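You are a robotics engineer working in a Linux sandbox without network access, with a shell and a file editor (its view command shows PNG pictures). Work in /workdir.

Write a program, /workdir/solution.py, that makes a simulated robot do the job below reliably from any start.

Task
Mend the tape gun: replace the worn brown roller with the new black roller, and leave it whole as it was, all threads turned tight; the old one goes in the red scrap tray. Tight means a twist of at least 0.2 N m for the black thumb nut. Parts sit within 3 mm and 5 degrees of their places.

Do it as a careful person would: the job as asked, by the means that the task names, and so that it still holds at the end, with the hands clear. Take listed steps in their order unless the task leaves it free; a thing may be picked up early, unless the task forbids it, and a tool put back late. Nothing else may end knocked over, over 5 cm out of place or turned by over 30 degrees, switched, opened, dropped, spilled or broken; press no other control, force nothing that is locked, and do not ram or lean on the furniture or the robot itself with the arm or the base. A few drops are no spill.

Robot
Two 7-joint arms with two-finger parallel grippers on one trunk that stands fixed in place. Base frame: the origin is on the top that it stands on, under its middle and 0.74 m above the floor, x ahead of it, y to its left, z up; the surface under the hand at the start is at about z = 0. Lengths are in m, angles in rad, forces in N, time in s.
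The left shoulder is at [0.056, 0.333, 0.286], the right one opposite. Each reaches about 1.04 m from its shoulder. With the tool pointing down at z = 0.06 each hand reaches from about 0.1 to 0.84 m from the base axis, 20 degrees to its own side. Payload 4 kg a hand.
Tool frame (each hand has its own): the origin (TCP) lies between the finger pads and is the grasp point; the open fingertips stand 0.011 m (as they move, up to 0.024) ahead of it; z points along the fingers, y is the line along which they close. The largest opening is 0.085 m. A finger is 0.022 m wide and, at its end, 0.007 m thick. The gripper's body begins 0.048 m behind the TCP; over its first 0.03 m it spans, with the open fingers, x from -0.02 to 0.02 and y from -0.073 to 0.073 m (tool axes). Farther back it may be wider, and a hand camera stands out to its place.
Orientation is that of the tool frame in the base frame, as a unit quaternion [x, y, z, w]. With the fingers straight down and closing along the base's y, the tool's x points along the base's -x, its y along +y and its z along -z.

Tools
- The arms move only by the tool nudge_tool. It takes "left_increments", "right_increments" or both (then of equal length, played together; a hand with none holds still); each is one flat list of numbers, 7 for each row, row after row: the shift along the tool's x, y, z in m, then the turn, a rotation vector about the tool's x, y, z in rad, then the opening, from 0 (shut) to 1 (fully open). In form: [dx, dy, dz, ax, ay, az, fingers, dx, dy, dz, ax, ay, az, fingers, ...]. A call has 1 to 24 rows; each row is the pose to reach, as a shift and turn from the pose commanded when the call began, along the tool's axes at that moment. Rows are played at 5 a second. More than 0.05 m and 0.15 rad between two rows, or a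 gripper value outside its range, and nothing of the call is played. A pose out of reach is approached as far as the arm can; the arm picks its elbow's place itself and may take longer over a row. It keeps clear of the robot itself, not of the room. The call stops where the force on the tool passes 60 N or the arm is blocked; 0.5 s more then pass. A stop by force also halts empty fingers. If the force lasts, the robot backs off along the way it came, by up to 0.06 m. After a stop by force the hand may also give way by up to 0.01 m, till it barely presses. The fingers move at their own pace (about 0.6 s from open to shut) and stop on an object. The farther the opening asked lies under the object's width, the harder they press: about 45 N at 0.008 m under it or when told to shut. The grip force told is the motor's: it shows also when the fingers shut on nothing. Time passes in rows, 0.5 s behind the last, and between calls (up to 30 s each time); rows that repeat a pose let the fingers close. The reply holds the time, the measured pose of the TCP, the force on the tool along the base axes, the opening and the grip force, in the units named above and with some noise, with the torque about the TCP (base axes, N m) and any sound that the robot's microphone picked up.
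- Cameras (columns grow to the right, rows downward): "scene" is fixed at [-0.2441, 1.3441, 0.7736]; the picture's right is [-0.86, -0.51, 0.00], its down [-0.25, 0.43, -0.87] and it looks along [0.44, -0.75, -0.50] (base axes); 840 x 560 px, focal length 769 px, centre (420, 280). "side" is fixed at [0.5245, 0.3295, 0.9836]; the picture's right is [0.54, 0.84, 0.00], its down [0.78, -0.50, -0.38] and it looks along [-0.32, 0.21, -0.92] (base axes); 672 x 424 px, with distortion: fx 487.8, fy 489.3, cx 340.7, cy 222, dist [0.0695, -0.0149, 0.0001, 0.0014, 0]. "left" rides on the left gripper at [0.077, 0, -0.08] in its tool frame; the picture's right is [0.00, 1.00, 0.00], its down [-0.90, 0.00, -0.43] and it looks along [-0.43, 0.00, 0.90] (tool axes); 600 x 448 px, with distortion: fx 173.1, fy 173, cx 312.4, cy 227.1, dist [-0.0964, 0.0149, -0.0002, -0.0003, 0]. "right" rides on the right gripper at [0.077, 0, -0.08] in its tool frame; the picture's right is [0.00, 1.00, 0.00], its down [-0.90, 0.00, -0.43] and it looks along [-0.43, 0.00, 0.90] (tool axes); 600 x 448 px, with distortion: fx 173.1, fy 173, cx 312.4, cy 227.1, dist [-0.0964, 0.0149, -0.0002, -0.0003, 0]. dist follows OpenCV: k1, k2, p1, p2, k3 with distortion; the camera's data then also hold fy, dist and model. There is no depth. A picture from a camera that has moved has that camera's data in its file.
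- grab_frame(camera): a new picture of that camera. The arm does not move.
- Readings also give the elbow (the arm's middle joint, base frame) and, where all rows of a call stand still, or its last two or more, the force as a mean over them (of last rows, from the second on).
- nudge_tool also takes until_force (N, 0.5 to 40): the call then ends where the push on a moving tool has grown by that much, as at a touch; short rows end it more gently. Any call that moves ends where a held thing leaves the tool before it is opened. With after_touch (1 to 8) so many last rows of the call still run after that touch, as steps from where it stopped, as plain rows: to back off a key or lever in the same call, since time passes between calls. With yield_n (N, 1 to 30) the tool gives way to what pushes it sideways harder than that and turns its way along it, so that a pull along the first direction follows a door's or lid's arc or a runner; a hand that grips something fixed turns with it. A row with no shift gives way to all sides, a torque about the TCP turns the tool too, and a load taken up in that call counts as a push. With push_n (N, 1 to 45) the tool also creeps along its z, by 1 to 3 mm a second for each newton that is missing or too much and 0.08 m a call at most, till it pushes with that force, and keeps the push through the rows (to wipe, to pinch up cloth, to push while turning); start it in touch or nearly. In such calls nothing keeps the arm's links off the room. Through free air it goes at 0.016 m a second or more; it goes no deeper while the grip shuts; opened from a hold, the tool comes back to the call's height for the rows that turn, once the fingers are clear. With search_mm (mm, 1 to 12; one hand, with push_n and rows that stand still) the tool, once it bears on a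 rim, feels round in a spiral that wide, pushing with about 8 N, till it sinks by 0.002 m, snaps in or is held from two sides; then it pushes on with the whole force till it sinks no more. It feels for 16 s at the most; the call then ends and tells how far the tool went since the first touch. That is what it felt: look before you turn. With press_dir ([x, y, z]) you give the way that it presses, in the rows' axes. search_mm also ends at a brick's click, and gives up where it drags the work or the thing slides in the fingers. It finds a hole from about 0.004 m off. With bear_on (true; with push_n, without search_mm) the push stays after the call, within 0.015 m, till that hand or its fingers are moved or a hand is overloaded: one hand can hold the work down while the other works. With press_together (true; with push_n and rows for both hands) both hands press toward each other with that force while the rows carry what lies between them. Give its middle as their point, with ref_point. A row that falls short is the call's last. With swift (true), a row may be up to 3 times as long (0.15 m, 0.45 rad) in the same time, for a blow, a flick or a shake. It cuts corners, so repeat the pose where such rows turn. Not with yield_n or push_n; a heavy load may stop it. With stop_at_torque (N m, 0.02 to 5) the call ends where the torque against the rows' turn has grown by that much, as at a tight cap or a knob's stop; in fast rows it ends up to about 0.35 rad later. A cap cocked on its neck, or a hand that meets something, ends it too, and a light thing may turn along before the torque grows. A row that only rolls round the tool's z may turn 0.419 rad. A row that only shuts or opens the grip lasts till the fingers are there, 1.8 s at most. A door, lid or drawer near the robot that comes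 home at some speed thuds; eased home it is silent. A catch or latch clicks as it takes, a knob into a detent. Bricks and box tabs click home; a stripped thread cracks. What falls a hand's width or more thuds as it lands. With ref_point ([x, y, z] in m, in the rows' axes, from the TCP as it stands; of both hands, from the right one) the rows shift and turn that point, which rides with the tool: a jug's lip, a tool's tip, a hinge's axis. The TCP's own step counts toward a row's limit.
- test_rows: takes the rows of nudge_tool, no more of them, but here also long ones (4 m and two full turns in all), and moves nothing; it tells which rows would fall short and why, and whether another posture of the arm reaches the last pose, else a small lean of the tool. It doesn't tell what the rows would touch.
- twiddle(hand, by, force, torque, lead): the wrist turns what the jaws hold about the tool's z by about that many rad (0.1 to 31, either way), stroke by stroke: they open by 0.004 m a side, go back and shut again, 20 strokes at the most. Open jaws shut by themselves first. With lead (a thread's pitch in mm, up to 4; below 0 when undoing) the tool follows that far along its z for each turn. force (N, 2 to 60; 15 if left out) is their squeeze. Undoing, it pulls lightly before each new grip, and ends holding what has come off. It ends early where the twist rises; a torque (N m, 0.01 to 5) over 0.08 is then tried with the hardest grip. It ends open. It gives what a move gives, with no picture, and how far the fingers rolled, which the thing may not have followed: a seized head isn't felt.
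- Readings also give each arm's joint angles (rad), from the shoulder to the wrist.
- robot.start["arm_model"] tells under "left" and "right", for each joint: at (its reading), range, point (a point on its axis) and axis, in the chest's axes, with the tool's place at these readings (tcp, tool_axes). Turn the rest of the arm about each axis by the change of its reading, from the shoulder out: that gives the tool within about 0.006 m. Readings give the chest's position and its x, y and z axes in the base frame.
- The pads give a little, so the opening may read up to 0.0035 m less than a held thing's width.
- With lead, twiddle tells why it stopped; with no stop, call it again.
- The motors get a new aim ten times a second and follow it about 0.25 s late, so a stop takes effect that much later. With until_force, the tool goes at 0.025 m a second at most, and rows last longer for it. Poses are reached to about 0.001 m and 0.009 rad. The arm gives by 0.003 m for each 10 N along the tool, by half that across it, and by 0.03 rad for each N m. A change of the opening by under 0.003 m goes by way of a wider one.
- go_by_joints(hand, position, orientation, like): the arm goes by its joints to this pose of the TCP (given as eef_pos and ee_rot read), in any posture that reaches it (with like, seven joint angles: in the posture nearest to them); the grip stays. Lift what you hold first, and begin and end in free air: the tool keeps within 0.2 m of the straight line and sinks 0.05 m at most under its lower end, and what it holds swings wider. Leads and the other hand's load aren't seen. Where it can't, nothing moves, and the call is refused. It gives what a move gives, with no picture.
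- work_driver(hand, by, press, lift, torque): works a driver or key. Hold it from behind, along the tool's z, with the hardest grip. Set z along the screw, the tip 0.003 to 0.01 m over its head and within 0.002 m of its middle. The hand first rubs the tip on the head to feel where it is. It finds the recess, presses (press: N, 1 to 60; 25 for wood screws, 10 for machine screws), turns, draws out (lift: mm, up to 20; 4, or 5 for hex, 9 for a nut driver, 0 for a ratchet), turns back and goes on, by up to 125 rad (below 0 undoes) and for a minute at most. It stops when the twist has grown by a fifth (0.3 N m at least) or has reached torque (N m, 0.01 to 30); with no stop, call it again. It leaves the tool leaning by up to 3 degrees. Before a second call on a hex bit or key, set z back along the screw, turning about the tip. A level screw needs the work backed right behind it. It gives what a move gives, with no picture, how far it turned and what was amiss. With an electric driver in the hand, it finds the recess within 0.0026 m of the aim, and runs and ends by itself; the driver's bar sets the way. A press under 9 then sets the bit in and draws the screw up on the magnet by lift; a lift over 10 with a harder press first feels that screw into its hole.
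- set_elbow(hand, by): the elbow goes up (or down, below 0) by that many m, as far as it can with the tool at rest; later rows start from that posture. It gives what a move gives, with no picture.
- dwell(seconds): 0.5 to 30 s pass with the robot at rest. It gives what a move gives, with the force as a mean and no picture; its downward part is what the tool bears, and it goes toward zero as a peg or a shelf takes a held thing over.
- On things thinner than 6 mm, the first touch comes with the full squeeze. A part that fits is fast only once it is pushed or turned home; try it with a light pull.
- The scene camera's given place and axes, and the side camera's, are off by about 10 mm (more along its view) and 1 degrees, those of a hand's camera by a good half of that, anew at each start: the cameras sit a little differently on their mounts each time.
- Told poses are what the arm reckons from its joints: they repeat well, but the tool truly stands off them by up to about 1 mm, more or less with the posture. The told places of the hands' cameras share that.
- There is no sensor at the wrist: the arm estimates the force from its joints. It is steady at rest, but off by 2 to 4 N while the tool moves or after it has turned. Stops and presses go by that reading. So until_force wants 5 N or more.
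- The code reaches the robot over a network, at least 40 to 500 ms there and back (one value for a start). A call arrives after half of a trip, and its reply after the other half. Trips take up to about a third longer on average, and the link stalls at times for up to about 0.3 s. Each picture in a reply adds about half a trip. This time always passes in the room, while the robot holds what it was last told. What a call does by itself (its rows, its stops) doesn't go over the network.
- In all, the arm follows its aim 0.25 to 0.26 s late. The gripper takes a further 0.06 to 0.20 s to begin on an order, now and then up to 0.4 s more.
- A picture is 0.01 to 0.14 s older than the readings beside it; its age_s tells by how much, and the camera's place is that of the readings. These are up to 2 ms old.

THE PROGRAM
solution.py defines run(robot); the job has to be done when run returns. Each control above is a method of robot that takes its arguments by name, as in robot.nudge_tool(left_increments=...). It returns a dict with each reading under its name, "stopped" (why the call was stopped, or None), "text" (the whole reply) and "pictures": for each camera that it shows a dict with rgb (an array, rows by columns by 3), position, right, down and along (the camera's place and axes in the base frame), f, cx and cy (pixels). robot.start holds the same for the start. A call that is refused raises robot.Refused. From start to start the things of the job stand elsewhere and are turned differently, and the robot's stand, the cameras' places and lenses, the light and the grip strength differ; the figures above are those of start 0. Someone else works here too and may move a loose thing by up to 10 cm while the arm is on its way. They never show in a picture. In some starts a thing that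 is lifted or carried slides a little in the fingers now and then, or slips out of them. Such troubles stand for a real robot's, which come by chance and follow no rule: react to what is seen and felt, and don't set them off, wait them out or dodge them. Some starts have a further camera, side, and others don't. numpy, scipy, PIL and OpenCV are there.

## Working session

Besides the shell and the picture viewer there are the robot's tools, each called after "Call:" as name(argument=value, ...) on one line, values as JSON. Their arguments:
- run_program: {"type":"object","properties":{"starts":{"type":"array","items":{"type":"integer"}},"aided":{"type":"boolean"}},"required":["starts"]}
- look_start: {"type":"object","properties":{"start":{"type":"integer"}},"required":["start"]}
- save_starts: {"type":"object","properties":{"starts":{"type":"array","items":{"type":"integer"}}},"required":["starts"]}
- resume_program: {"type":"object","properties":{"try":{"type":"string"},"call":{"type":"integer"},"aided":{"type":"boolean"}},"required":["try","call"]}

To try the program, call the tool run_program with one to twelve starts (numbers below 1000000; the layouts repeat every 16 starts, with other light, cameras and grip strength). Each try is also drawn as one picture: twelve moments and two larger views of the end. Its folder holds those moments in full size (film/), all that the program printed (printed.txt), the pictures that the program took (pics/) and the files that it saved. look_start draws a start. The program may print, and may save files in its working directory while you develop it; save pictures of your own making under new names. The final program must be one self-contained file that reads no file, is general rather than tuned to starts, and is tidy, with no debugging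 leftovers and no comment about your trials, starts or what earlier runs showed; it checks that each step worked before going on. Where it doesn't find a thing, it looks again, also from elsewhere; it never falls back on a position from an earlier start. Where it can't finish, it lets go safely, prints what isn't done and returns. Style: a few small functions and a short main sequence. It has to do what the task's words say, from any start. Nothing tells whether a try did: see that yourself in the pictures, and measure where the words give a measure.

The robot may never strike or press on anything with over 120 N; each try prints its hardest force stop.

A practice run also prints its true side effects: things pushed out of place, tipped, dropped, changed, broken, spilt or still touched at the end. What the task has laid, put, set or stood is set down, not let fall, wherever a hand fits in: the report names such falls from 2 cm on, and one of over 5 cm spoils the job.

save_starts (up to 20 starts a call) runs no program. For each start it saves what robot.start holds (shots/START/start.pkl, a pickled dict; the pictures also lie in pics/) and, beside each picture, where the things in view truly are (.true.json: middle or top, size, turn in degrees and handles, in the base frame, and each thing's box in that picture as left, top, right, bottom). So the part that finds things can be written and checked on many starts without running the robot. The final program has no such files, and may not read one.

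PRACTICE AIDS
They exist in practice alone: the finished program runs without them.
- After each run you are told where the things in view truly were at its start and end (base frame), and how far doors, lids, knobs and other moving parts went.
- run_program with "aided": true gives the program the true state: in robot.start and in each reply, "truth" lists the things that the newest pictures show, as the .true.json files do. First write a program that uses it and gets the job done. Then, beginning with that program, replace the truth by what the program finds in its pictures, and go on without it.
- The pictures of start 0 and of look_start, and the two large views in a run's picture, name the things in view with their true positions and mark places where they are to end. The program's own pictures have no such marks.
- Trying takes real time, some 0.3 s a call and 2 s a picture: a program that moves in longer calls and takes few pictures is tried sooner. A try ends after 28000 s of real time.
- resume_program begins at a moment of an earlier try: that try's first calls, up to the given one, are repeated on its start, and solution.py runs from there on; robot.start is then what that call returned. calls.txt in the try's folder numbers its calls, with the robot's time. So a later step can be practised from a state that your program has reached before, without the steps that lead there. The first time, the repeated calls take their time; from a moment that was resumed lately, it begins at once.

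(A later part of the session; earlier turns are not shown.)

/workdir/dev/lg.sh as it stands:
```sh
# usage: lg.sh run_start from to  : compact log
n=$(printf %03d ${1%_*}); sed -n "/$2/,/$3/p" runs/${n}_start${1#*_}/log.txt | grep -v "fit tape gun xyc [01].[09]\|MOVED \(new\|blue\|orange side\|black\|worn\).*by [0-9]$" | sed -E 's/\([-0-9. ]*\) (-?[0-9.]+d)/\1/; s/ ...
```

Call:
run_program(starts=[17,19,20,21,22,23,25,26,27,29,30,31], aided=true)

```text
start 17: the program ran to its end; ended at 1232 s after 791 calls; force stops 0; side effects: none; picture: runs/021_start17/film.png
truly, at the start (base frame, m): orange tape gun middle [0.335, 0.27, 0.036], turned 0.0 degrees; new black roller middle [0.277, 0.474, 0.027], turned -134.0 degrees; blue guard middle [0.263, 0.305, 0.029], turned 0.0 degrees; orange side cover middle [0.268, 0.299, 0.063], turned 0.0 degrees; black thumb nut middle [0.278, 0.341, 0.065], turned 0.0 degrees; black thumb nut middle [0.279, 0.257, 0.065], turned 0.0 degrees; worn brown roller middle [0.253, 0.297, 0.027], turned 0.0 degrees; red scrap tray top [0.211, 0.065, 0.004], turned -113.0 degrees; red scrap tray middle [0.211, 0.065, 0.011], turned -113.0 degrees; tape gun leaflet middle [0.561, 0.247, 0.133], turned -88.0 degrees; green spares tray middle [0.242, 0.485, 0.011], turned -72.0 degrees; thermal printer middle [0.31, -0.275, 0.068], turned -90.0 degrees
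truly, at the end (base frame, m): orange tape gun middle [0.336, 0.27, 0.036], turned 0.0 degrees; new black roller middle [0.255, 0.297, 0.027], turned -104.0 degrees; blue guard middle [0.265, 0.305, 0.029], turned 0.0 degrees; orange side cover middle [0.269, 0.299, 0.063], turned 0.0 degrees; black thumb nut middle [0.281, 0.341, 0.065], turned -164.0 degrees; black thumb nut middle [0.28, 0.257, 0.065], turned -158.0 degrees; worn brown roller middle [0.212, 0.066, 0.027], turned -8.0 degrees; red scrap tray top [0.211, 0.065, 0.004], turned -113.0 degrees; tape gun leaflet middle [0.561, 0.247, 0.133], turned -88.0 degrees; red scrap tray middle [0.211, 0.065, 0.011], turned -113.0 degrees; green spares tray middle [0.242, 0.485, 0.011], turned -72.0 degrees

start 19: the program ran to its end; ended at 1035 s after 785 calls; force stops 0; side effects: none; picture: runs/021_start19/film.png
truly, at the start (base frame, m): orange tape gun middle [0.283, 0.228, 0.036], turned -5.0 degrees; new black roller middle [0.275, 0.444, 0.023], turned -133.0 degrees; blue guard middle [0.214, 0.269, 0.029], turned -5.0 degrees; orange side cover middle [0.219, 0.262, 0.063], turned -5.0 degrees; black thumb nut middle [0.233, 0.303, 0.065], turned -5.0 degrees; black thumb nut middle [0.226, 0.219, 0.065], turned -5.0 degrees; worn brown roller middle [0.203, 0.261, 0.027], turned -5.0 degrees; red scrap tray top [0.195, 0.022, 0.004], turned -85.0 degrees; tape gun leaflet middle [0.523, 0.245, 0.133], turned -90.0 degrees; green spares tray middle [0.176, 0.444, 0.011], turned -102.0 degrees; red scrap tray middle [0.195, 0.022, 0.011], turned -85.0 degrees
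truly, at the end (base frame, m): orange tape gun middle [0.287, 0.221, 0.036], turned -13.0 degrees; new black roller middle [0.213, 0.266, 0.027], turned -117.0 degrees; blue guard middle [0.225, 0.272, 0.029], turned -13.0 degrees; orange side cover middle [0.228, 0.264, 0.063], turned -14.0 degrees; black thumb nut middle [0.248, 0.303, 0.065], turned -155.0 degrees; black thumb nut middle [0.229, 0.221, 0.065], turned 155.0 degrees; worn brown roller middle [0.196, 0.023, 0.027], turned -10.0 degrees; red scrap tray top [0.195, 0.022, 0.004], turned -85.0 degrees; tape gun leaflet middle [0.523, 0.245, 0.133], turned -90.0 degrees; red scrap tray middle [0.195, 0.022, 0.011], turned -85.0 degrees; green spares tray middle [0.176, 0.444, 0.011], turned -102.0 degrees
tighten: the fingers met something at the tape gun

start 20: the program ran to its end; ended at 1029 s after 771 calls; force stops 0; side effects: none; picture: runs/021_start20/film.png
truly, at the start (base frame, m): orange tape gun middle [0.315, -0.115, 0.036], turned -10.0 degrees; new black roller middle [0.115, -0.055, 0.023], turned 86.0 degrees; blue guard middle [0.25, -0.067, 0.029], turned -10.0 degrees; orange side cover middle [0.254, -0.075, 0.063], turned -10.0 degrees; black thumb nut middle [0.272, -0.035, 0.065], turned -10.0 degrees; black thumb nut middle [0.257, -0.118, 0.065], turned -10.0 degrees; worn brown roller middle [0.239, -0.074, 0.027], turned -10.0 degrees; red scrap tray top [0.218, -0.354, 0.004], turned -63.0 degrees; tape gun leaflet middle [0.563, -0.115, 0.133], turned -86.0 degrees; thermal printer middle [0.31, -0.675, 0.068], turned -90.0 degrees; red scrap tray middle [0.218, -0.354, 0.011], turned -63.0 degrees; green spares tray middle [0.21, 0.092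, 0.011], turned -83.0 degrees
truly, at the end (base frame, m): orange tape gun middle [0.312, -0.107, 0.036], turned -17.0 degrees; new black roller middle [0.242, -0.056, 0.027], turned 67.0 degrees; blue guard middle [0.254, -0.052, 0.029], turned -17.0 degrees; orange side cover middle [0.257, -0.059, 0.063], turned -17.0 degrees; black thumb nut middle [0.279, -0.023, 0.065], turned 86.0 degrees; black thumb nut middle [0.254, -0.103, 0.065], turned 57.0 degrees; worn brown roller middle [0.218, -0.355, 0.027], turned -122.0 degrees; red scrap tray top [0.218, -0.354, 0.004], turned -63.0 degrees; tape gun leaflet middle [0.563, -0.115, 0.133], turned -86.0 degrees; green spares tray middle [0.21, 0.092, 0.011], turned -83.0 degrees; red scrap tray middle [0.218, -0.354, 0.011], turned -63.0 degrees

start 21: the program ran to its end; ended at 346 s after 173 calls; force stops 0; side effects: none; picture: runs/021_start21/film.png
truly, at the start (base frame, m): orange tape gun middle [0.234, 0.241, 0.036], turned 0.0 degrees; new black roller middle [0.343, 0.392, 0.023], turned -18.0 degrees; blue guard middle [0.161, 0.276, 0.029], turned 0.0 degrees; orange side cover middle [0.166, 0.27, 0.063], turned 0.0 degrees; black thumb nut middle [0.177, 0.312, 0.065], turned 0.0 degrees; black thumb nut middle [0.178, 0.228, 0.065], turned 0.0 degrees; worn brown roller middle [0.151, 0.268, 0.027], turned 0.0 degrees; red scrap tray top [0.179, 0.004, 0.004], turned -129.0 degrees; tape gun leaflet middle [0.493, 0.316, 0.133], turned -93.0 degrees; red scrap tray middle [0.179, 0.004, 0.011], turned -129.0 degrees; green spares tray middle [0.177, 0.462, 0.011], turned -64.0 degrees
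truly, at the end (base frame, m): orange tape gun middle [0.225, 0.376, 0.036], turned 153.0 degrees; new black roller middle [0.299, 0.494, 0.023], turned -143.0 degrees; blue guard middle [0.272, 0.311, 0.029], turned 153.0 degrees; orange side cover middle [0.271, 0.319, 0.063], turned 153.0 degrees; black thumb nut middle [0.242, 0.287, 0.071], turned -159.0 degrees; black thumb nut middle [0.28, 0.362, 0.065], turned 153.0 degrees; worn brown roller middle [0.285, 0.314, 0.027], turned 153.0 degrees; red scrap tray top [0.179, 0.004, 0.004], turned -129.0 degrees; tape gun leaflet middle [0.516, 0.321, 0.133], turned -89.0 degrees; red scrap tray middle [0.179, 0.004, 0.011], turned -129.0 degrees; green spares tray middle [0.076, 0.467, 0.011], turned -111.0 degrees
unscrew: the tape gun was not seen where it had been
unscrew: the thumb nut is still fast on the gun
unscrew: the tape gun was not seen where it had been
unscrew: the right hand did not get where it was sent
unscrew: the right hand did not get where it was sent
unscrew: the right hand did not get where it was sent
Not done: unscrew the thumb nut
Not done: unscrew the thumb nut
Not done: set aside the side cover
Not done: set aside the blue guard
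Not done: scrap the worn roller
Not done: put on the new roller
Not done: put on the blue guard
Not done: put on the side cover
Not done: screw on the thumb nut
Not done: screw on the thumb nut
Not done: tighten the thumb nut
Not done: tighten the thumb nut
Not done: put back the tape gun

start 22: the program ran to its end; ended at 460 s after 307 calls; force stops 0; side effects: gun guard is still touched; picture: runs/021_start22/film.png
truly, at the start (base frame, m): orange tape gun middle [0.357, 0.168, 0.036], turned -37.0 degrees; new black roller middle [0.473, 0.466, 0.023], turned -71.0 degrees; blue guard middle [0.322, 0.24, 0.029], turned -37.0 degrees; orange side cover middle [0.322, 0.232, 0.063], turned -37.0 degrees; black thumb nut middle [0.356, 0.259, 0.065], turned -37.0 degrees; black thumb nut middle [0.305, 0.192, 0.065], turned -37.0 degrees; worn brown roller middle [0.308, 0.24, 0.027], turned -37.0 degrees; red scrap tray top [0.108, 0.095, 0.004], turned -159.0 degrees; tape gun leaflet middle [0.534, -0.021, 0.133], turned -133.0 degrees; green spares tray middle [0.507, 0.379, 0.011], turned -145.0 degrees; red scrap tray middle [0.108, 0.095, 0.011], turned -159.0 degrees
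truly, at the end (base frame, m): orange tape gun middle [0.368, 0.171, 0.036], turned -28.0 degrees; new black roller middle [0.473, 0.466, 0.023], turned -71.0 degrees; blue guard middle [0.361, 0.216, 0.292], turned -27.0 degrees; orange side cover middle [0.317, 0.397, 0.008], turned -27.0 degrees; black thumb nut middle [0.259, 0.123, 0.007], turned 126.0 degrees; black thumb nut middle [0.388, 0.332, 0.007], turned 175.0 degrees; worn brown roller middle [0.308, 0.234, 0.027], turned -28.0 degrees; red scrap tray top [0.108, 0.095, 0.004], turned -159.0 degrees; tape gun leaflet middle [0.534, -0.021, 0.133], turned -133.0 degrees; green spares tray middle [0.507, 0.379, 0.011], turned -145.0 degrees; red scrap tray middle [0.108, 0.095, 0.011], turned -159.0 degrees
set_aside: the blue guard cannot be brought to its place in this grip
set_aside: the blue guard cannot be brought to its place in this grip
set_aside: the blue guard cannot be brought to its place in this grip
set_aside: the blue guard cannot be brought to its place in this grip
set_aside: the blue guard cannot be brought to its place in this grip
set_aside: the blue guard cannot be brought to its place in this grip
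withdraw: the blue guard cannot be brought to its place in this grip
withdraw: the blue guard cannot be brought to its place in this grip
withdraw: the blue guard cannot be brought to its place in this grip
withdraw: the blue guard cannot be brought to its place in this grip
withdraw: the blue guard cannot be brought to its place in this grip
withdraw: the blue guard cannot be brought to its place in this grip
Not done: set aside the blue guard
Not done: scrap the worn roller
Not done: put on the new roller
Not done: put on the blue guard
Not done: put on the side cover
Not done: screw on the thumb nut
Not done: screw on the thumb nut
Not done: tighten the thumb nut
Not done: tighten the thumb nut
Not done: put back the tape gun

start 23: the program ran to its end; ended at 1085 s after 796 calls; force stops 0; side effects: none; picture: runs/021_start23/film.png
truly, at the start (base frame, m): orange tape gun middle [0.234, 0.171, 0.036], turned -5.0 degrees; new black roller middle [0.386, 0.324, 0.023], turned 98.0 degrees; blue guard middle [0.165, 0.213, 0.029], turned -5.0 degrees; orange side cover middle [0.17, 0.206, 0.063], turned -5.0 degrees; black thumb nut middle [0.184, 0.247, 0.065], turned -5.0 degrees; black thumb nut middle [0.177, 0.163, 0.065], turned -5.0 degrees; worn brown roller middle [0.155, 0.205, 0.027], turned -5.0 degrees; red scrap tray top [0.219, -0.036, 0.004], turned -94.0 degrees; green spares tray middle [0.256, 0.394, 0.011], turned -96.0 degrees; red scrap tray middle [0.219, -0.036, 0.011], turned -94.0 degrees; tape gun leaflet middle [0.604, 0.228, 0.133], turned -86.0 degrees
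truly, at the end (base frame, m): orange tape gun middle [0.234, 0.172, 0.036], turned -6.0 degrees; new black roller middle [0.156, 0.207, 0.027], turned 121.0 degrees; blue guard middle [0.167, 0.214, 0.029], turned -6.0 degrees; orange side cover middle [0.171, 0.207, 0.063], turned -6.0 degrees; black thumb nut middle [0.186, 0.248, 0.065], turned 163.0 degrees; black thumb nut middle [0.177, 0.165, 0.065], turned 152.0 degrees; worn brown roller middle [0.221, -0.034, 0.027], turned -5.0 degrees; red scrap tray top [0.219, -0.036, 0.004], turned -94.0 degrees; green spares tray middle [0.256, 0.394, 0.011], turned -96.0 degrees; red scrap tray middle [0.219, -0.036, 0.011], turned -94.0 degrees

start 25: the program ran to its end; ended at 435 s after 267 calls; force stops 0; side effects: none; picture: runs/021_start25/film.png
truly, at the start (base frame, m): orange tape gun middle [0.214, 0.076, 0.036], turned -9.0 degrees; new black roller middle [0.188, 0.264, 0.023], turned 147.0 degrees; blue guard middle [0.148, 0.123, 0.029], turned -9.0 degrees; orange side cover middle [0.152, 0.115, 0.063], turned -9.0 degrees; black thumb nut middle [0.17, 0.155, 0.065], turned -9.0 degrees; black thumb nut middle [0.156, 0.072, 0.065], turned -9.0 degrees; worn brown roller middle [0.137, 0.116, 0.027], turned -9.0 degrees; red scrap tray top [0.292, -0.167, 0.004], turned -83.0 degrees; tape gun leaflet middle [0.486, 0.092, 0.133], turned -86.0 degrees; red scrap tray middle [0.292, -0.167, 0.011], turned -83.0 degrees; green spares tray middle [0.309, 0.297, 0.011], turned -89.0 degrees
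truly, at the end (base frame, m): orange tape gun middle [0.219, 0.09, 0.036], turned 3.0 degrees; new black roller middle [0.188, 0.264, 0.023], turned 147.0 degrees; blue guard middle [0.145, 0.121, 0.029], turned 3.0 degrees; orange side cover middle [0.341, -0.325, 0.008], turned 3.0 degrees; black thumb nut middle [0.148, -0.004, 0.007], turned 154.0 degrees; black thumb nut middle [0.188, -0.06, 0.007], turned 144.0 degrees; worn brown roller middle [0.135, 0.113, 0.027], turned 1.0 degrees; red scrap tray top [0.292, -0.167, 0.004], turned -83.0 degrees; tape gun leaflet middle [0.486, 0.092, 0.133], turned -86.0 degrees; green spares tray middle [0.309, 0.297, 0.011], turned -89.0 degrees; red scrap tray middle [0.292, -0.167, 0.011], turned -83.0 degrees
set_aside: there is no free place for the blue guard
set_aside: there is no free place for the blue guard
set_aside: there is no free place for the blue guard
set_aside: there is no free place for the blue guard
set_aside: there is no free place for the blue guard
set_aside: there is no free place for the blue guard
Not done: set aside the blue guard
Not done: scrap the worn roller
Not done: put on the new roller
Not done: put on the blue guard
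Not done: put on the side cover
Not done: screw on the thumb nut
Not done: screw on the thumb nut
Not done: tighten the thumb nut
Not done: tighten the thumb nut
Not done: put back the tape gun

start 26: the program ran to its end; ended at 1417 s after 859 calls; force stops 0; side effects: none; picture: runs/021_start26/film.png
truly, at the start (base frame, m): orange tape gun middle [0.287, 0.47, 0.036], turned 1.0 degrees; new black roller middle [0.406, 0.624, 0.023], turned 14.0 degrees; blue guard middle [0.214, 0.504, 0.029], turned 1.0 degrees; orange side cover middle [0.219, 0.497, 0.063], turned 1.0 degrees; black thumb nut middle [0.229, 0.54, 0.065], turned 1.0 degrees; black thumb nut middle [0.231, 0.456, 0.065], turned 1.0 degrees; worn brown roller middle [0.204, 0.495, 0.027], turned 1.0 degrees; red scrap tray top [0.298, 0.248, 0.004], turned -66.0 degrees; thermal printer middle [0.31, -0.075, 0.068], turned -90.0 degrees; tape gun leaflet middle [0.56, 0.41, 0.133], turned -89.0 degrees; red scrap tray middle [0.298, 0.248, 0.011], turned -66.0 degrees; green spares tray middle [0.235, 0.699, 0.011], turned -65.0 degrees; green plug middle [0.14, -0.161, 0.005], turned 0.0 degrees
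truly, at the end (base frame, m): orange tape gun middle [0.288, 0.47, 0.036], turned 1.0 degrees; new black roller middle [0.205, 0.497, 0.027], turned -39.0 degrees; blue guard middle [0.216, 0.504, 0.029], turned 1.0 degrees; orange side cover middle [0.22, 0.498, 0.063], turned 1.0 degrees; black thumb nut middle [0.231, 0.54, 0.065], turned 138.0 degrees; black thumb nut middle [0.232, 0.456, 0.065], turned 167.0 degrees; worn brown roller middle [0.299, 0.248, 0.027], turned -21.0 degrees; red scrap tray top [0.298, 0.248, 0.004], turned -66.0 degrees; small computer middle [0.295, -0.4, 0.036], turned -90.0 degrees; green spares tray middle [0.235, 0.699, 0.011], turned -65.0 degrees; thermal printer middle [0.31, -0.075, 0.068], turned -90.0 degrees; tape gun leaflet middle [0.56, 0.41, 0.133], turned -89.0 degrees; red scrap tray middle [0.298, 0.248, 0.011], turned -66.0 degrees; postal scale middle [0.3, -0.565, 0.04], turned -90.0 degrees
set_aside: the side cover slipped out of the fingers

start 27: the program ran to its end; ended at 1057 s after 797 calls; force stops 0; side effects: none; picture: runs/021_start27/film.png
truly, at the start (base frame, m): orange tape gun middle [0.269, 0.093, 0.036], turned -1.0 degrees; new black roller middle [0.189, 0.244, 0.023], turned -141.0 degrees; blue guard middle [0.197, 0.129, 0.029], turned -1.0 degrees; orange side cover middle [0.202, 0.123, 0.063], turned -1.0 degrees; black thumb nut middle [0.213, 0.165, 0.065], turned -1.0 degrees; black thumb nut middle [0.212, 0.081, 0.065], turned -1.0 degrees; worn brown roller middle [0.187, 0.121, 0.027], turned -1.0 degrees; red scrap tray top [0.288, -0.147, 0.004], turned -58.0 degrees; red scrap tray middle [0.288, -0.147, 0.011], turned -58.0 degrees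; green spares tray middle [0.307, 0.295, 0.011], turned -98.0 degrees; tape gun leaflet middle [0.591, 0.179, 0.133], turned -79.0 degrees
truly, at the end (base frame, m): orange tape gun middle [0.269, 0.093, 0.036], turned -1.0 degrees; new black roller middle [0.188, 0.122, 0.027], turned -141.0 degrees; blue guard middle [0.198, 0.129, 0.029], turned -1.0 degrees; orange side cover middle [0.202, 0.122, 0.063], turned -1.0 degrees; black thumb nut middle [0.215, 0.165, 0.065], turned -146.0 degrees; black thumb nut middle [0.213, 0.081, 0.065], turned -139.0 degrees; worn brown roller middle [0.289, -0.146, 0.027], turned -28.0 degrees; red scrap tray top [0.288, -0.147, 0.004], turned -58.0 degrees; green spares tray middle [0.307, 0.295, 0.011], turned -98.0 degrees; red scrap tray middle [0.288, -0.147, 0.011], turned -58.0 degrees; tape gun leaflet middle [0.591, 0.179, 0.133], turned -79.0 degrees

start 29: the program ran to its end; ended at 501 s after 288 calls; force stops 0; side effects: none; picture: runs/021_start29/film.png
truly, at the start (base frame, m): orange tape gun middle [0.285, 0.073, 0.036], turned -4.0 degrees; new black roller middle [0.323, 0.405, 0.023], turned -39.0 degrees; blue guard middle [0.216, 0.114, 0.029], turned -4.0 degrees; orange side cover middle [0.22, 0.107, 0.063], turned -4.0 degrees; black thumb nut middle [0.234, 0.148, 0.065], turned -4.0 degrees; black thumb nut middle [0.228, 0.064, 0.065], turned -4.0 degrees; worn brown roller middle [0.205, 0.106, 0.027], turned -4.0 degrees; red scrap tray top [0.291, -0.146, 0.004], turned -109.0 degrees; tape gun leaflet middle [0.563, 0.02, 0.133], turned -88.0 degrees; green spares tray middle [0.249, 0.274, 0.011], turned -87.0 degrees; red scrap tray middle [0.291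, -0.146, 0.011], turned -109.0 degrees
truly, at the end (base frame, m): orange tape gun middle [0.287, 0.077, 0.036], turned 1.0 degrees; new black roller middle [0.323, 0.405, 0.023], turned -39.0 degrees; blue guard middle [0.441, 0.296, 0.025], turned -147.0 degrees; orange side cover middle [0.156, -0.117, 0.008], turned 1.0 degrees; black thumb nut middle [0.229, -0.021, 0.007], turned -159.0 degrees; black thumb nut middle [0.157, -0.021, 0.007], turned -115.0 degrees; worn brown roller middle [0.205, 0.103, 0.027], turned 0.0 degrees; red scrap tray top [0.291, -0.146, 0.004], turned -109.0 degrees; thermal printer middle [0.31, -0.475, 0.068], turned -90.0 degrees; green spares tray middle [0.249, 0.274, 0.011], turned -87.0 degrees; tape gun leaflet middle [0.563, 0.02, 0.133], turned -88.0 degrees; red scrap tray middle [0.291, -0.146, 0.011], turned -109.0 degrees
set_aside: the blue guard slipped out of the fingers
set_aside: the blue guard is out of reach
set_aside: the blue guard is out of reach
set_aside: the blue guard is out of reach
set_aside: the blue guard is out of reach
set_aside: the blue guard is out of reach
Not done: set aside the blue guard
Not done: scrap the worn roller
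Not done: put on the new roller
Not done: put on the blue guard
Not done: put on the side cover
Not done: screw on the thumb nut
Not done: screw on the thumb nut
Not done: tighten the thumb nut
Not done: tighten the thumb nut
Not done: put back the tape gun

start 30: the program ran to its end; ended at 692 s after 399 calls; force stops 0; side effects: gun roller is still touched; picture: runs/021_start30/film.png
truly, at the start (base frame, m): orange tape gun middle [0.22, 0.135, 0.036], turned 0.0 degrees; new black roller middle [0.157, 0.449, 0.023], turned -56.0 degrees; blue guard middle [0.148, 0.171, 0.029], turned 0.0 degrees; orange side cover middle [0.153, 0.164, 0.063], turned 0.0 degrees; black thumb nut middle [0.164, 0.206, 0.065], turned 0.0 degrees; black thumb nut middle [0.164, 0.122, 0.065], turned 0.0 degrees; worn brown roller middle [0.138, 0.162, 0.027], turned 0.0 degrees; red scrap tray top [0.241, -0.076, 0.004], turned -100.0 degrees; tape gun leaflet middle [0.505, 0.127, 0.133], turned -102.0 degrees; red scrap tray middle [0.241, -0.076, 0.011], turned -100.0 degrees; green spares tray middle [0.257, 0.366, 0.011], turned -96.0 degrees
truly, at the end (base frame, m): orange tape gun middle [0.229, 0.125, 0.036], turned 12.0 degrees; new black roller middle [0.165, 0.411, 0.148], turned -68.0 degrees; blue guard middle [0.469, -0.267, 0.025], turned 11.0 degrees; orange side cover middle [0.355, -0.18, 0.008], turned 11.0 degrees; black thumb nut middle [0.051, 0.139, 0.007], turned 170.0 degrees; black thumb nut middle [0.148, 0.013, 0.007], turned 159.0 degrees; worn brown roller middle [0.243, -0.075, 0.027], turned -9.0 degrees; red scrap tray top [0.241, -0.076, 0.004], turned -100.0 degrees; green spares tray middle [0.257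, 0.366, 0.011], turned -96.0 degrees; tape gun leaflet middle [0.505, 0.127, 0.133], turned -102.0 degrees
put_on: the new roller cannot be brought to its place in this grip
put_on: the new roller cannot be brought to its place in this grip
put_on: the new roller cannot be brought to its place in this grip
put_on: the new roller cannot be brought to its place in this grip
put_on: the new roller cannot be brought to its place in this grip
put_on: the new roller cannot be brought to its place in this grip
withdraw: the right hand did not get where it was sent
withdraw: the right hand did not get where it was sent
withdraw: the right hand did not get where it was sent
withdraw: the right hand did not get where it was sent
withdraw: the right hand did not get where it was sent
withdraw: the right hand did not get where it was sent
Not done: put on the new roller
Not done: put on the blue guard
Not done: put on the side cover
Not done: screw on the thumb nut
Not done: screw on the thumb nut
Not done: tighten the thumb nut
Not done: tighten the thumb nut
Not done: put back the tape gun

start 31: the program ran to its end; ended at 1259 s after 769 calls; force stops 0; side effects: none; picture: runs/021_start31/film.png
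truly, at the start (base frame, m): orange tape gun middle [0.311, 0.188, 0.036], turned 4.0 degrees; new black roller middle [0.405, 0.431, 0.023], turned 70.0 degrees; blue guard middle [0.236, 0.218, 0.029], turned 4.0 degrees; orange side cover middle [0.242, 0.212, 0.063], turned 4.0 degrees; black thumb nut middle [0.25, 0.255, 0.065], turned 4.0 degrees; black thumb nut middle [0.256, 0.171, 0.065], turned 4.0 degrees; worn brown roller middle [0.227, 0.209, 0.027], turned 4.0 degrees; red scrap tray top [0.232, -0.037, 0.004], turned -108.0 degrees; tape gun leaflet middle [0.555, 0.146, 0.133], turned -93.0 degrees; red scrap tray middle [0.232, -0.037, 0.011], turned -108.0 degrees; green spares tray middle [0.233, 0.396, 0.011], turned -98.0 degrees
truly, at the end (base frame, m): orange tape gun middle [0.31, 0.179, 0.036], turned 0.0 degrees; new black roller middle [0.228, 0.206, 0.027], turned 26.0 degrees; blue guard middle [0.238, 0.214, 0.029], turned 0.0 degrees; orange side cover middle [0.243, 0.207, 0.063], turned -1.0 degrees; black thumb nut middle [0.254, 0.25, 0.065], turned 120.0 degrees; black thumb nut middle [0.254, 0.166, 0.065], turned 128.0 degrees; worn brown roller middle [0.234, -0.037, 0.027], turned -16.0 degrees; red scrap tray top [0.232, -0.037, 0.004], turned -108.0 degrees; tape gun leaflet middle [0.555, 0.146, 0.133], turned -93.0 degrees; green spares tray middle [0.233, 0.396, 0.011], turned -98.0 degrees; red scrap tray middle [0.232, -0.037, 0.011], turned -108.0 degrees
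put_on: the blue guard was not seen where it had been
```

```bash
cd /workdir; grep -v "PRESS" runs/021_start21/log.txt | sed -E 's/tilt 0.0 //; s/ +/ /g' | cut -c1-200 | head -90
```

```text
[0 0s] STEP unscrew thumb nut rt 0
[4 0s] USE right (196.0 272.8 0.0) 0.0d err (18.1 2.7 0.0) true 0d 0
[12 49s] p5 fit tape gun xyc 0.91 (169.0 266.6 0.0) 0.1d err (-8.8 -3.4 0.0) true 0d 0 
[12 49s] p5 fit tape gun xyc 0.91 (169.0 266.6 0.0) 0.1d err (-8.8 -3.5 0.0) true 0d 0 
[12 49s] p5 fit tape gun xyc 0.91 (169.0 266.5 0.0) 0.1d err (-8.8 -3.5 0.0) true 0d 0 
[12 49s] p5 fit tape gun xyc 0.91 (169.0 266.5 0.0) 0.1d err (-8.8 -3.5 0.0) true 0d 0 
[12 49s] p5 fit tape gun xyc 0.91 (169.0 266.6 0.0) 0.1d err (-8.8 -3.5 0.0) true 0d 0 
[12 49s] p5 fit tape gun xyc 0.91 (169.0 266.5 0.0) 0.1d err (-8.8 -3.5 0.0) true 0d 0 
[15 57s] p6 fit tape gun xyc 0.95 (177.5 269.2 0.0) 0.3d err (-0.2 -0.6 0.0) true 0d 0 mount (1.51 -6.80 -7.58 0.00 -0.49 -0.25)
[18 61s] p7 fit tape gun xyc 0.94 (177.3 269.2 0.0) 0.5d err (-0.4 -0.4 0.0) true 0d 0 mount (1.29 -8.76 -8.05 -0.29 -0.43 -0.49)
[21 64s] p8 fit tape gun xyc 0.92 (177.2 269.1 0.0) 0.5d err (-0.4 -0.5 0.0) true 0d 0 mount (1.74 -7.79 -8.06 -0.14 -0.47 -0.64)
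[24 68s] p9 fit tape gun xyc 0.93 (177.3 269.3 0.0) 0.5d err (-0.3 -0.2 0.0) true 0d 0 mount (1.25 -7.70 -8.30 -0.11 -0.41 -0.61)
[27 72s] p10 fit tape gun xyc 0.94 (177.3 269.3 0.0) 0.5d err (-0.4 -0.3 0.0) true 0d 0 mount (1.20 -7.69 -8.23 -0.11 -0.41 -0.60)
[30 76s] p11 fit tape gun xyc 0.94 (177.2 269.3 0.0) 0.5d err (-0.4 -0.3 0.0) true 0d 0 mount (1.21 -7.82 -8.21 -0.13 -0.41 -0.63)
[32 80s] SLIDE (50.0 0.0)
[34 84s] p13 fit tape gun xyc 1.00 (176.9 269.4 0.0) 0.5d err (-0.7 -0.2 0.0) true 0d 0 
[36 87s] p14 fit tape gun xyc 1.00 (177.2 269.3 0.0) 0.4d err (-0.5 -0.4 0.0) true 0d 0 
[40 94s] MOVED orange tape gun [0.285, 0.241, 0.036] -1.0 0 by 52
[40 94s] MOVED blue guard [0.213, 0.278, 0.029] -1.0 0 by 52
[40 94s] MOVED orange side cover [0.218, 0.271, 0.063] -1.0 0 by 52
[40 94s] MOVED black thumb nut [0.23, 0.313, 0.066] -1.0 0 by 53
[40 94s] MOVED black thumb nut [0.229, 0.229, 0.065] -1.0 0 by 52
[40 94s] MOVED worn brown roller [0.203, 0.269, 0.027] -1.0 0 by 52
[43 97s] p15 fit tape gun xyc 0.99 (229.1 270.5 0.0) -0.5d err (-0.1 -1.2 0.0) true -1d 0 
[45 100s] p16 fit tape gun xyc 0.96 (229.7 270.3 0.0) -0.6d err (0.4 -1.4 0.0) true -1d 0 
[47 102s] p17 fit tape gun xyc 0.97 (229.6 270.5 0.0) -0.7d err (0.4 -1.3 0.0) true -1d 0 
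[56 112s] p18 fit tape gun xyc 0.95 (230.7 271.9 0.0) -1.2d err (0.2 -1.4 0.0) true -1d 0 
[56 112s] p18 fit tape gun xyc 0.95 (230.7 271.9 0.0) -1.2d err (0.1 -1.4 0.0) true -1d 0 
[58 114s] p19 fit tape gun xyc 0.96 (231.0 272.3 0.0) -1.3d err (0.4 -1.1 0.0) true -1d 0 
[58 114s] p19 fit tape gun xyc 0.96 (231.0 272.3 0.0) -1.3d err (0.4 -1.1 0.0) true -1d 0 
[60 115s] p20 fit tape gun xyc 0.96 (230.9 272.5 0.0) -1.4d err (0.3 -0.9 0.0) true -1d 0 
[60 115s] p20 fit tape gun xyc 0.96 (230.9 272.5 0.0) -1.4d err (0.3 -1.0 0.0) true -1d 0 
[62 117s] p21 fit tape gun xyc 0.95 (230.8 272.5 0.0) -1.4d err (0.1 -0.9 0.0) true -1d 0 
[62 117s] p21 fit tape gun xyc 0.30 (236.6 276.1 0.0) 6.0d err (9.5 10.0 0.0) true -1d 0 
[64 119s] p22 fit tape gun xyc 0.94 (231.0 272.6 0.0) -1.5d err (0.3 -0.9 0.0) true -1d 0 
[64 119s] p22 fit tape gun xyc 0.29 (236.8 274.0 0.0) 7.0d err (10.0 9.0 0.0) true -1d 0 
[66 120s] p23 fit tape gun xyc 0.95 (230.7 272.7 0.0) -1.6d err (-0.0 -1.0 0.0) true -1d 0 
[66 120s] p23 fit tape gun xyc 0.35 (237.3 273.2 0.0) 7.5d err (10.7 8.7 0.0) true -1d 0 
[68 122s] p24 fit tape gun xyc 0.96 (230.8 272.9 0.0) -1.6d err (0.1 -1.8 0.0) true -1d 0 
[68 122s] p24 fit tape gun xyc 0.33 (237.4 273.3 0.0) 7.1d err (10.7 7.4 0.0) true -1d 0 
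[70 124s] p25 fit tape gun xyc 0.92 (230.8 273.2 0.0) -1.8d err (-0.0 -1.7 0.0) true -1d 0 
[70 124s] p25 fit tape gun xyc 0.29 (238.5 276.0 0.0) 5.6d err (11.2 8.5 0.0) true -1d 0 
[72 125s] p26 fit tape gun xyc 0.97 (231.1 273.2 0.0) -1.7d err (0.3 -1.5 0.0) true -1d 0 
[72 125s] p26 fit tape gun xyc 0.96 (231.1 273.2 0.0) -1.7d err (0.3 -1.5 0.0) true -1d 0 
[74 127s] p27 fit tape gun xyc 0.97 (231.0 273.2 0.0) -1.6d err (0.3 -1.4 0.0) true -1d 0 
[74 127s] p27 fit tape gun xyc 0.97 (231.0 273.2 0.0) -1.6d err (0.3 -1.4 0.0) true -1d 0 
[76 129s] p28 fit tape gun xyc 0.96 (230.9 270.2 0.0) -0.4d err (0.7 -1.3 0.0) true 0d 0 
[76 129s] WRENCH (-1,) False (231.2 312.2 59.0) -0.4d err (0.2 -0.8 -0.5) true 87d 0
[79 141s] p29 fit tape gun xyc 0.95 (230.7 270.1 0.0) 0.0d err (0.8 -1.0 0.0) true 0d 0 
[82 150s] p30 fit tape gun xyc 0.96 (231.6 269.1 0.0) 0.5d err (0.9 -1.5 0.0) true 1d 0 
[85 160s] p31 fit tape gun xyc 0.97 (231.9 269.9 0.0) 0.6d err (0.3 -0.7 0.0) true 1d 0 
[88 169s] p32 fit tape gun xyc 0.96 (231.6 270.4 0.0) 1.3d err (0.3 -1.4 0.0) true 1d 0 
[91 178s] p33 fit tape gun xyc 0.97 (232.9 269.5 0.0) 1.5d err (0.7 -1.1 0.0) true 2d 0 
[94 188s] p34 fit tape gun xyc 0.96 (233.6 267.7 0.0) 2.2d err (0.8 -1.3 0.0) true 2d 0 
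[97 197s] p35 fit tape gun xyc 0.95 (232.5 269.7 0.0) 2.5d err (-0.2 -0.9 0.0) true 3d 0 
[100 206s] p36 fit tape gun xyc 0.95 (233.3 268.9 0.0) 2.9d err (-0.2 -1.3 0.0) true 3d 0 
[103 215s] p37 fit tape gun xyc 0.96 (233.2 269.3 0.0) 3.4d err (-0.1 -0.4 0.0) true 4d 0 
[106 225s] p38 fit tape gun xyc 0.95 (232.9 269.2 0.0) 4.2d err (-0.0 -0.7 0.0) true 4d 0 
[109 234s] p39 fit tape gun xyc 0.95 (232.5 267.5 0.0) 5.3d err (1.0 -1.2 0.0) true 6d 0 
[112 244s] p40 fit tape gun xyc 0.96 (235.9 267.7 0.0) 4.9d err (0.3 -0.5 0.0) true 5d 0 
[114 253s] MOVED orange tape gun [0.313, 0.346, 0.036] 76.0 0 by 104
[114 253s] MOVED new black roller [0.328, 0.462, 0.023] -129.0 0 by 72
[114 253s] MOVED blue guard [0.261, 0.284, 0.029] 76.0 0 by 43
[114 253s] MOVED orange side cover [0.269, 0.287, 0.063] 77.0 0 by 49
[114 253s] MOVED black thumb nut [0.312, 0.288, 0.065] 77.0 0 by 83
[114 253s] MOVED worn brown roller [0.267, 0.272, 0.027] 76.0 0 by 59
[114 253s] MOVED green spares tray [0.115, 0.475, 0.011] -86.0 0 by 63
[114 253s] MOVED tape gun leaflet [0.516, 0.321, 0.133] -89.0 0 by 24
[115 253s] p41 fit tape gun xyc 0.09 (224.6 273.8 0.0) -7.6d err (-36.6 -107.5 0.0) true 76d 0 
[117 256s] MOVED orange tape gun [0.311, 0.338, 0.036] 74.0 0 by 7
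[117 256s] MOVED blue guard [0.257, 0.279, 0.029] 74.0 0 by 7
[117 256s] MOVED orange side cover [0.264, 0.281, 0.063] 75.0 0 by 8
[117 256s] MOVED black thumb nut [0.227, 0.304, 0.071] 120.0 0 by 6
[117 256s] MOVED black thumb nut [0.308, 0.281, 0.065] 75.0 0 by 8
[117 256s] MOVED worn brown roller [0.262, 0.266, 0.027] 74.0 0 by 8
[121 258s] p43 fit tape gun xyc 0.39 (254.7 293.7 0.0) 67.0d err (-7.5 -4.0 0.0) true 74d 0 
[121 258s] p43 fit tape gun xyc 0.90 (267.7 291.3 0.0) 74.4d err (-0.2 -0.5 0.0) true 74d 0 
[121 258s] p43 fit tape gun xyc 0.88 (267.7 291.3 0.0) 74.4d err (-0.2 -0.5 0.0) true 74d 0 
[121 258s] p43 fit tape gun xyc 0.90 (267.7 291.3 0.0) 74.4d err (-0.2 -0.5 0.0) true 74d 0 
[121 258s] p43 fit tape gun xyc 0.35 (232.6 302.2 0.0) 53.7d err (-21.8 -7.8 0.0) true 74d 0 
[121 258s] p43 fit tape gun xyc 0.90 (267.7 291.3 0.0) 74.4d err (-0.2 -0.4 0.0) true 74d 0 
[121 258s] !! unscrew: the tape gun was not seen where it had been
[124 267s] p44 fit tape gun xyc 0.88 (267.6 291.4 0.0) 74.1d err (-0.0 -0.7 0.0) true 74d 0 
[126 269s] p45 fit tape gun xyc 0.84 (267.2 291.4 0.0) 74.1d err (-0.4 -0.7 0.0) true 74d 0 
[129 272s] p46 fit tape gun xyc 0.81 (267.0 291.2 0.0) 74.0d err (-0.6 -0.8 0.0) true 74d 0 
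[129 272s] p46 fit thumb nut xyz 0.98 (226.6 302.8 64.9) 74.0d err (-0.4 -1.2 0.4) true 120d 0 
[134 280s] p48 fit tape gun xyc 0.93 (267.7 291.1 0.0) 74.1d err (-0.0 -0.9 0.0) true 74d 0 
[136 282s] p49 fit tape gun xyc 0.95 (267.7 291.0 0.0) 74.2d err (-0.0 -0.9 0.0) true 74d 0 
[140 288s] MOVED blue guard [0.257, 0.277, 0.034] 75.0 2 by 5
[140 288s] MOVED orange side cover [0.265, 0.28, 0.068] 76.0 2 by 5
```

View /workdir/runs/021_start21/film.png

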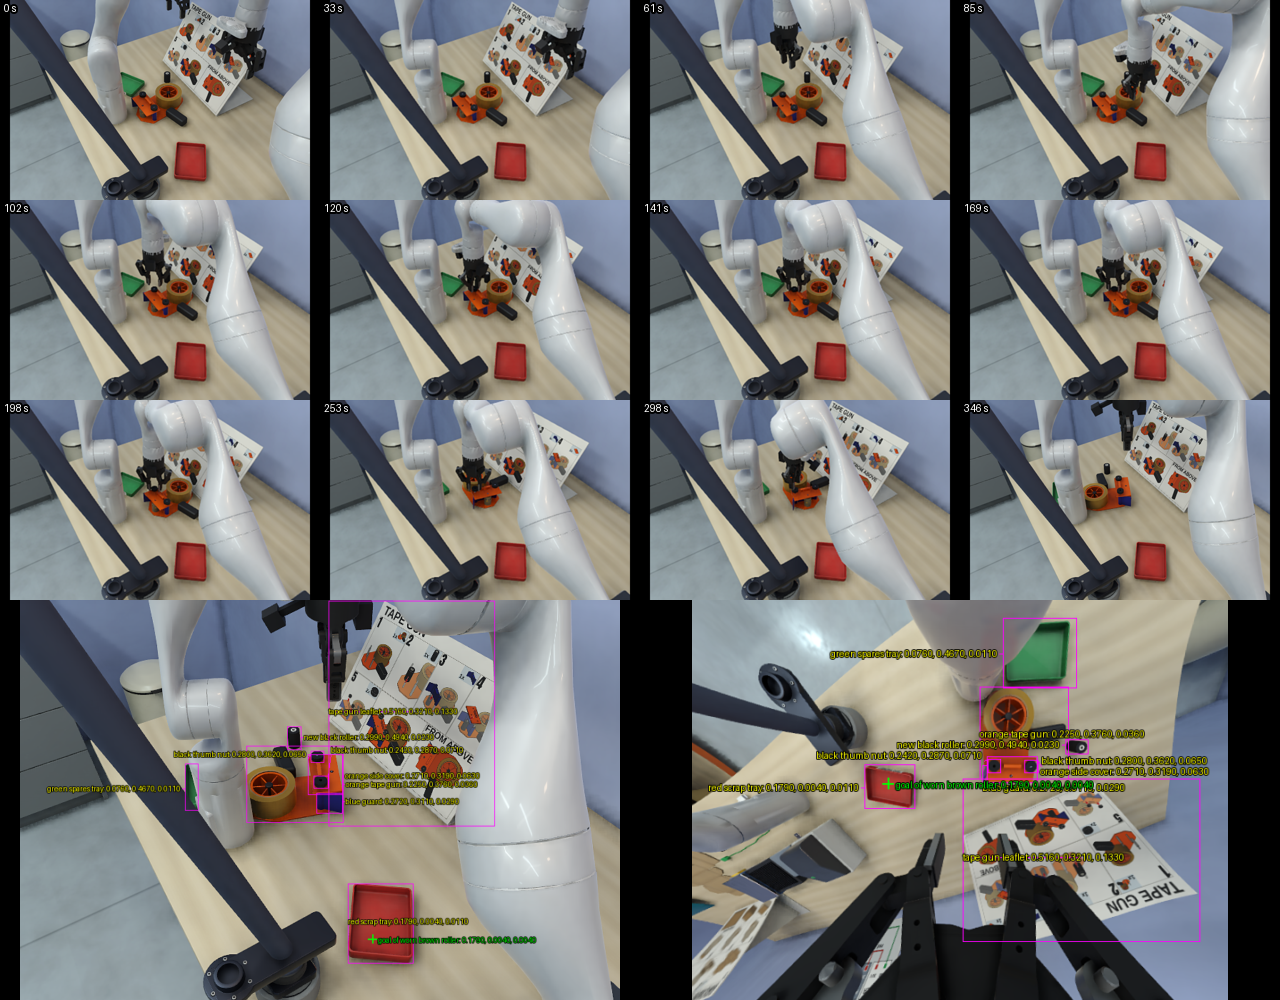

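```bash
cd /workdir; grep -v "PRESS" runs/021_start21/log.txt | sed -E 's/tilt 0.0 //; s/ +/ /g' | cut -c1-220 | sed -n '90,140p'; sed -n '105,142p' runs/021_start21/calls.txt | cut -c1-260; ls runs/021_start21 runs/021_start21/pics | head -30
```

```text
[140 288s] MOVED orange side cover [0.265, 0.28, 0.068] 76.0 2 by 5
[140 288s] MOVED worn brown roller [0.262, 0.264, 0.032] 75.0 2 by 5
[141 288s] p50 fit tape gun xyzabc 0.97 (267.4 288.5 4.3) 75.2d tilt 2.2 err (0.9 -0.9 -0.1) true 75d 2 
[143 291s] !! unscrew: the thumb nut is still fast on the gun
[146 296s] p51 fit tape gun xyc 0.88 (267.6 291.0 0.0) 74.2d err (-0.1 -0.9 0.0) true 74d 0 
[148 298s] p52 fit tape gun xyc 0.85 (267.8 290.9 0.0) 74.4d err (-0.1 -0.8 0.0) true 74d 0 
[152 310s] MOVED orange tape gun [0.224, 0.378, 0.036] 153.0 0 by 96
[152 310s] MOVED new black roller [0.299, 0.494, 0.023] -143.0 0 by 43
[152 310s] MOVED blue guard [0.272, 0.314, 0.029] 153.0 0 by 39
[152 310s] MOVED orange side cover [0.272, 0.322, 0.063] 154.0 0 by 42
[152 310s] MOVED black thumb nut [0.242, 0.289, 0.071] -158.0 0 by 21
[152 310s] MOVED black thumb nut [0.28, 0.364, 0.065] 154.0 0 by 81
[152 310s] MOVED worn brown roller [0.286, 0.317, 0.027] 153.0 0 by 56
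[152 310s] MOVED green spares tray [0.076, 0.467, 0.011] -111.0 0 by 40
[153 310s] p53 fit tape gun xyc 0.00 (267.8 290.9 0.0) 74.4d err (86.9 -40.8 0.0) true 153d 0 
[159 318s] p55 fit tape gun xyc 0.94 (260.9 323.7 -0.0) 152.9d err (-0.8 -0.9 0.0) true 153d 0 
[159 318s] p55 fit tape gun xyc 0.94 (260.9 323.7 -0.0) 152.9d err (-0.8 -0.9 0.0) true 153d 0 
[159 318s] p55 fit tape gun xyc 0.94 (260.9 323.6 -0.0) 152.9d err (-0.8 -0.9 0.0) true 153d 0 
[159 318s] p55 fit tape gun xyc 0.94 (260.9 323.7 -0.0) 152.9d err (-0.8 -0.9 0.0) true 153d 0 
[159 318s] !! unscrew: the tape gun was not seen where it had been
[162 326s] SLIDE (-10.0 -30.0)
[163 329s] call {} (235.5 334.4 237.0) F [0.8, -2.0, 1.7] T -0.15 w 0.0452 0.0 ['right hand out of reach, approached as far as the arm can: row 7 (row 7: joint 4 at its end (1 is at the shoulder); short by 0.025 m and 0.
[163 329s] !! unscrew: the right hand did not get where it was sent
[166 333s] SLIDE (-10.0 -30.0)
[167 336s] call {} (235.2 335.0 237.0) F [-0.5, -0.5, 2.1] T -0.14 w 0.0452 0.2 ['right hand out of reach, approached as far as the arm can: row 7 (row 7: joint 4 at its end (1 is at the shoulder); short by 0.024 m and 0
[167 336s] !! unscrew: the right hand did not get where it was sent
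[170 339s] SLIDE (-10.0 -30.0)
[171 343s] call {} (236.2 336.2 237.5) F [0.9, -0.6, 2.9] T -0.24 w 0.0452 0.0 ['right hand out of reach, approached as far as the arm can: row 7 (row 7: joint 4 at its end (1 is at the shoulder); short by 0.024 m and 0.
[171 343s] !! unscrew: the right hand did not get where it was sent
[171 343s] STEP withdraw rt 755
[173 346s] !! Not done: unscrew the thumb nut
[173 346s] !! Not done: unscrew the thumb nut
[173 346s] !! Not done: set aside the side cover
[173 346s] !! Not done: set aside the blue guard
[173 346s] !! Not done: scrap the worn roller
[173 346s] !! Not done: put on the new roller
[173 346s] !! Not done: put on the blue guard
[173 346s] !! Not done: put on the side cover
[173 346s] !! Not done: screw on the thumb nut
[173 346s] !! Not done: screw on the thumb nut
[173 346s] !! Not done: tighten the thumb nut
[173 346s] !! Not done: tighten the thumb nut
[173 346s] !! Not done: put back the tape gun
[173 346s] END rt 758
105 225.0 s nudge_tool
106 225.2 s grab_frame
107 226.3 s nudge_tool
108 234.4 s nudge_tool
109 234.7 s grab_frame
110 235.8 s nudge_tool
111 244.0 s nudge_tool
112 244.3 s grab_frame
113 245.3 s nudge_tool
114 252.8 s nudge_tool
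115 253.1 s grab_frame
116 253.5 s test_rows
117 255.9 s nudge_tool
118 256.2 s grab_frame
119 256.6 s test_rows
120 258.0 s nudge_tool
121 258.2 s grab_frame
122 264.0 s nudge_tool
123 267.4 s nudge_tool
124 267.6 s grab_frame
125 269.0 s nudge_tool
126 269.2 s grab_frame
127 270.3 s nudge_tool
128 272.2 s nudge_tool
129 272.5 s grab_frame
130 277.5 s nudge_tool
131 277.7 s grab_frame
132 278.2 s test_rows
133 280.3 s nudge_tool
134 280.7 s grab_frame
135 282.0 s nudge_tool
136 282.2 s grab_frame
137 283.2 s nudge_tool
138 285.0 s nudge_tool
139 286.2 s nudge_tool
140 287.7 s nudge_tool
141 288.0 s grab_frame
142 289.5 s nudge_tool
runs/021_start21:
calls.txt
film
film.png
fits.pkl
log.txt
pics
printed.txt
solution.py

runs/021_start21/pics:
000_left.json
000_left.png
000_right.json
000_right.png
000_scene.json
000_scene.png
000_side.json
000_side.png
001_scene.json
001_scene.png
002_side.json
002_side.png
003_left.json
003_left.png
004_right.json
004_right.png
015_right.json
015_right.png
019_right.json
```

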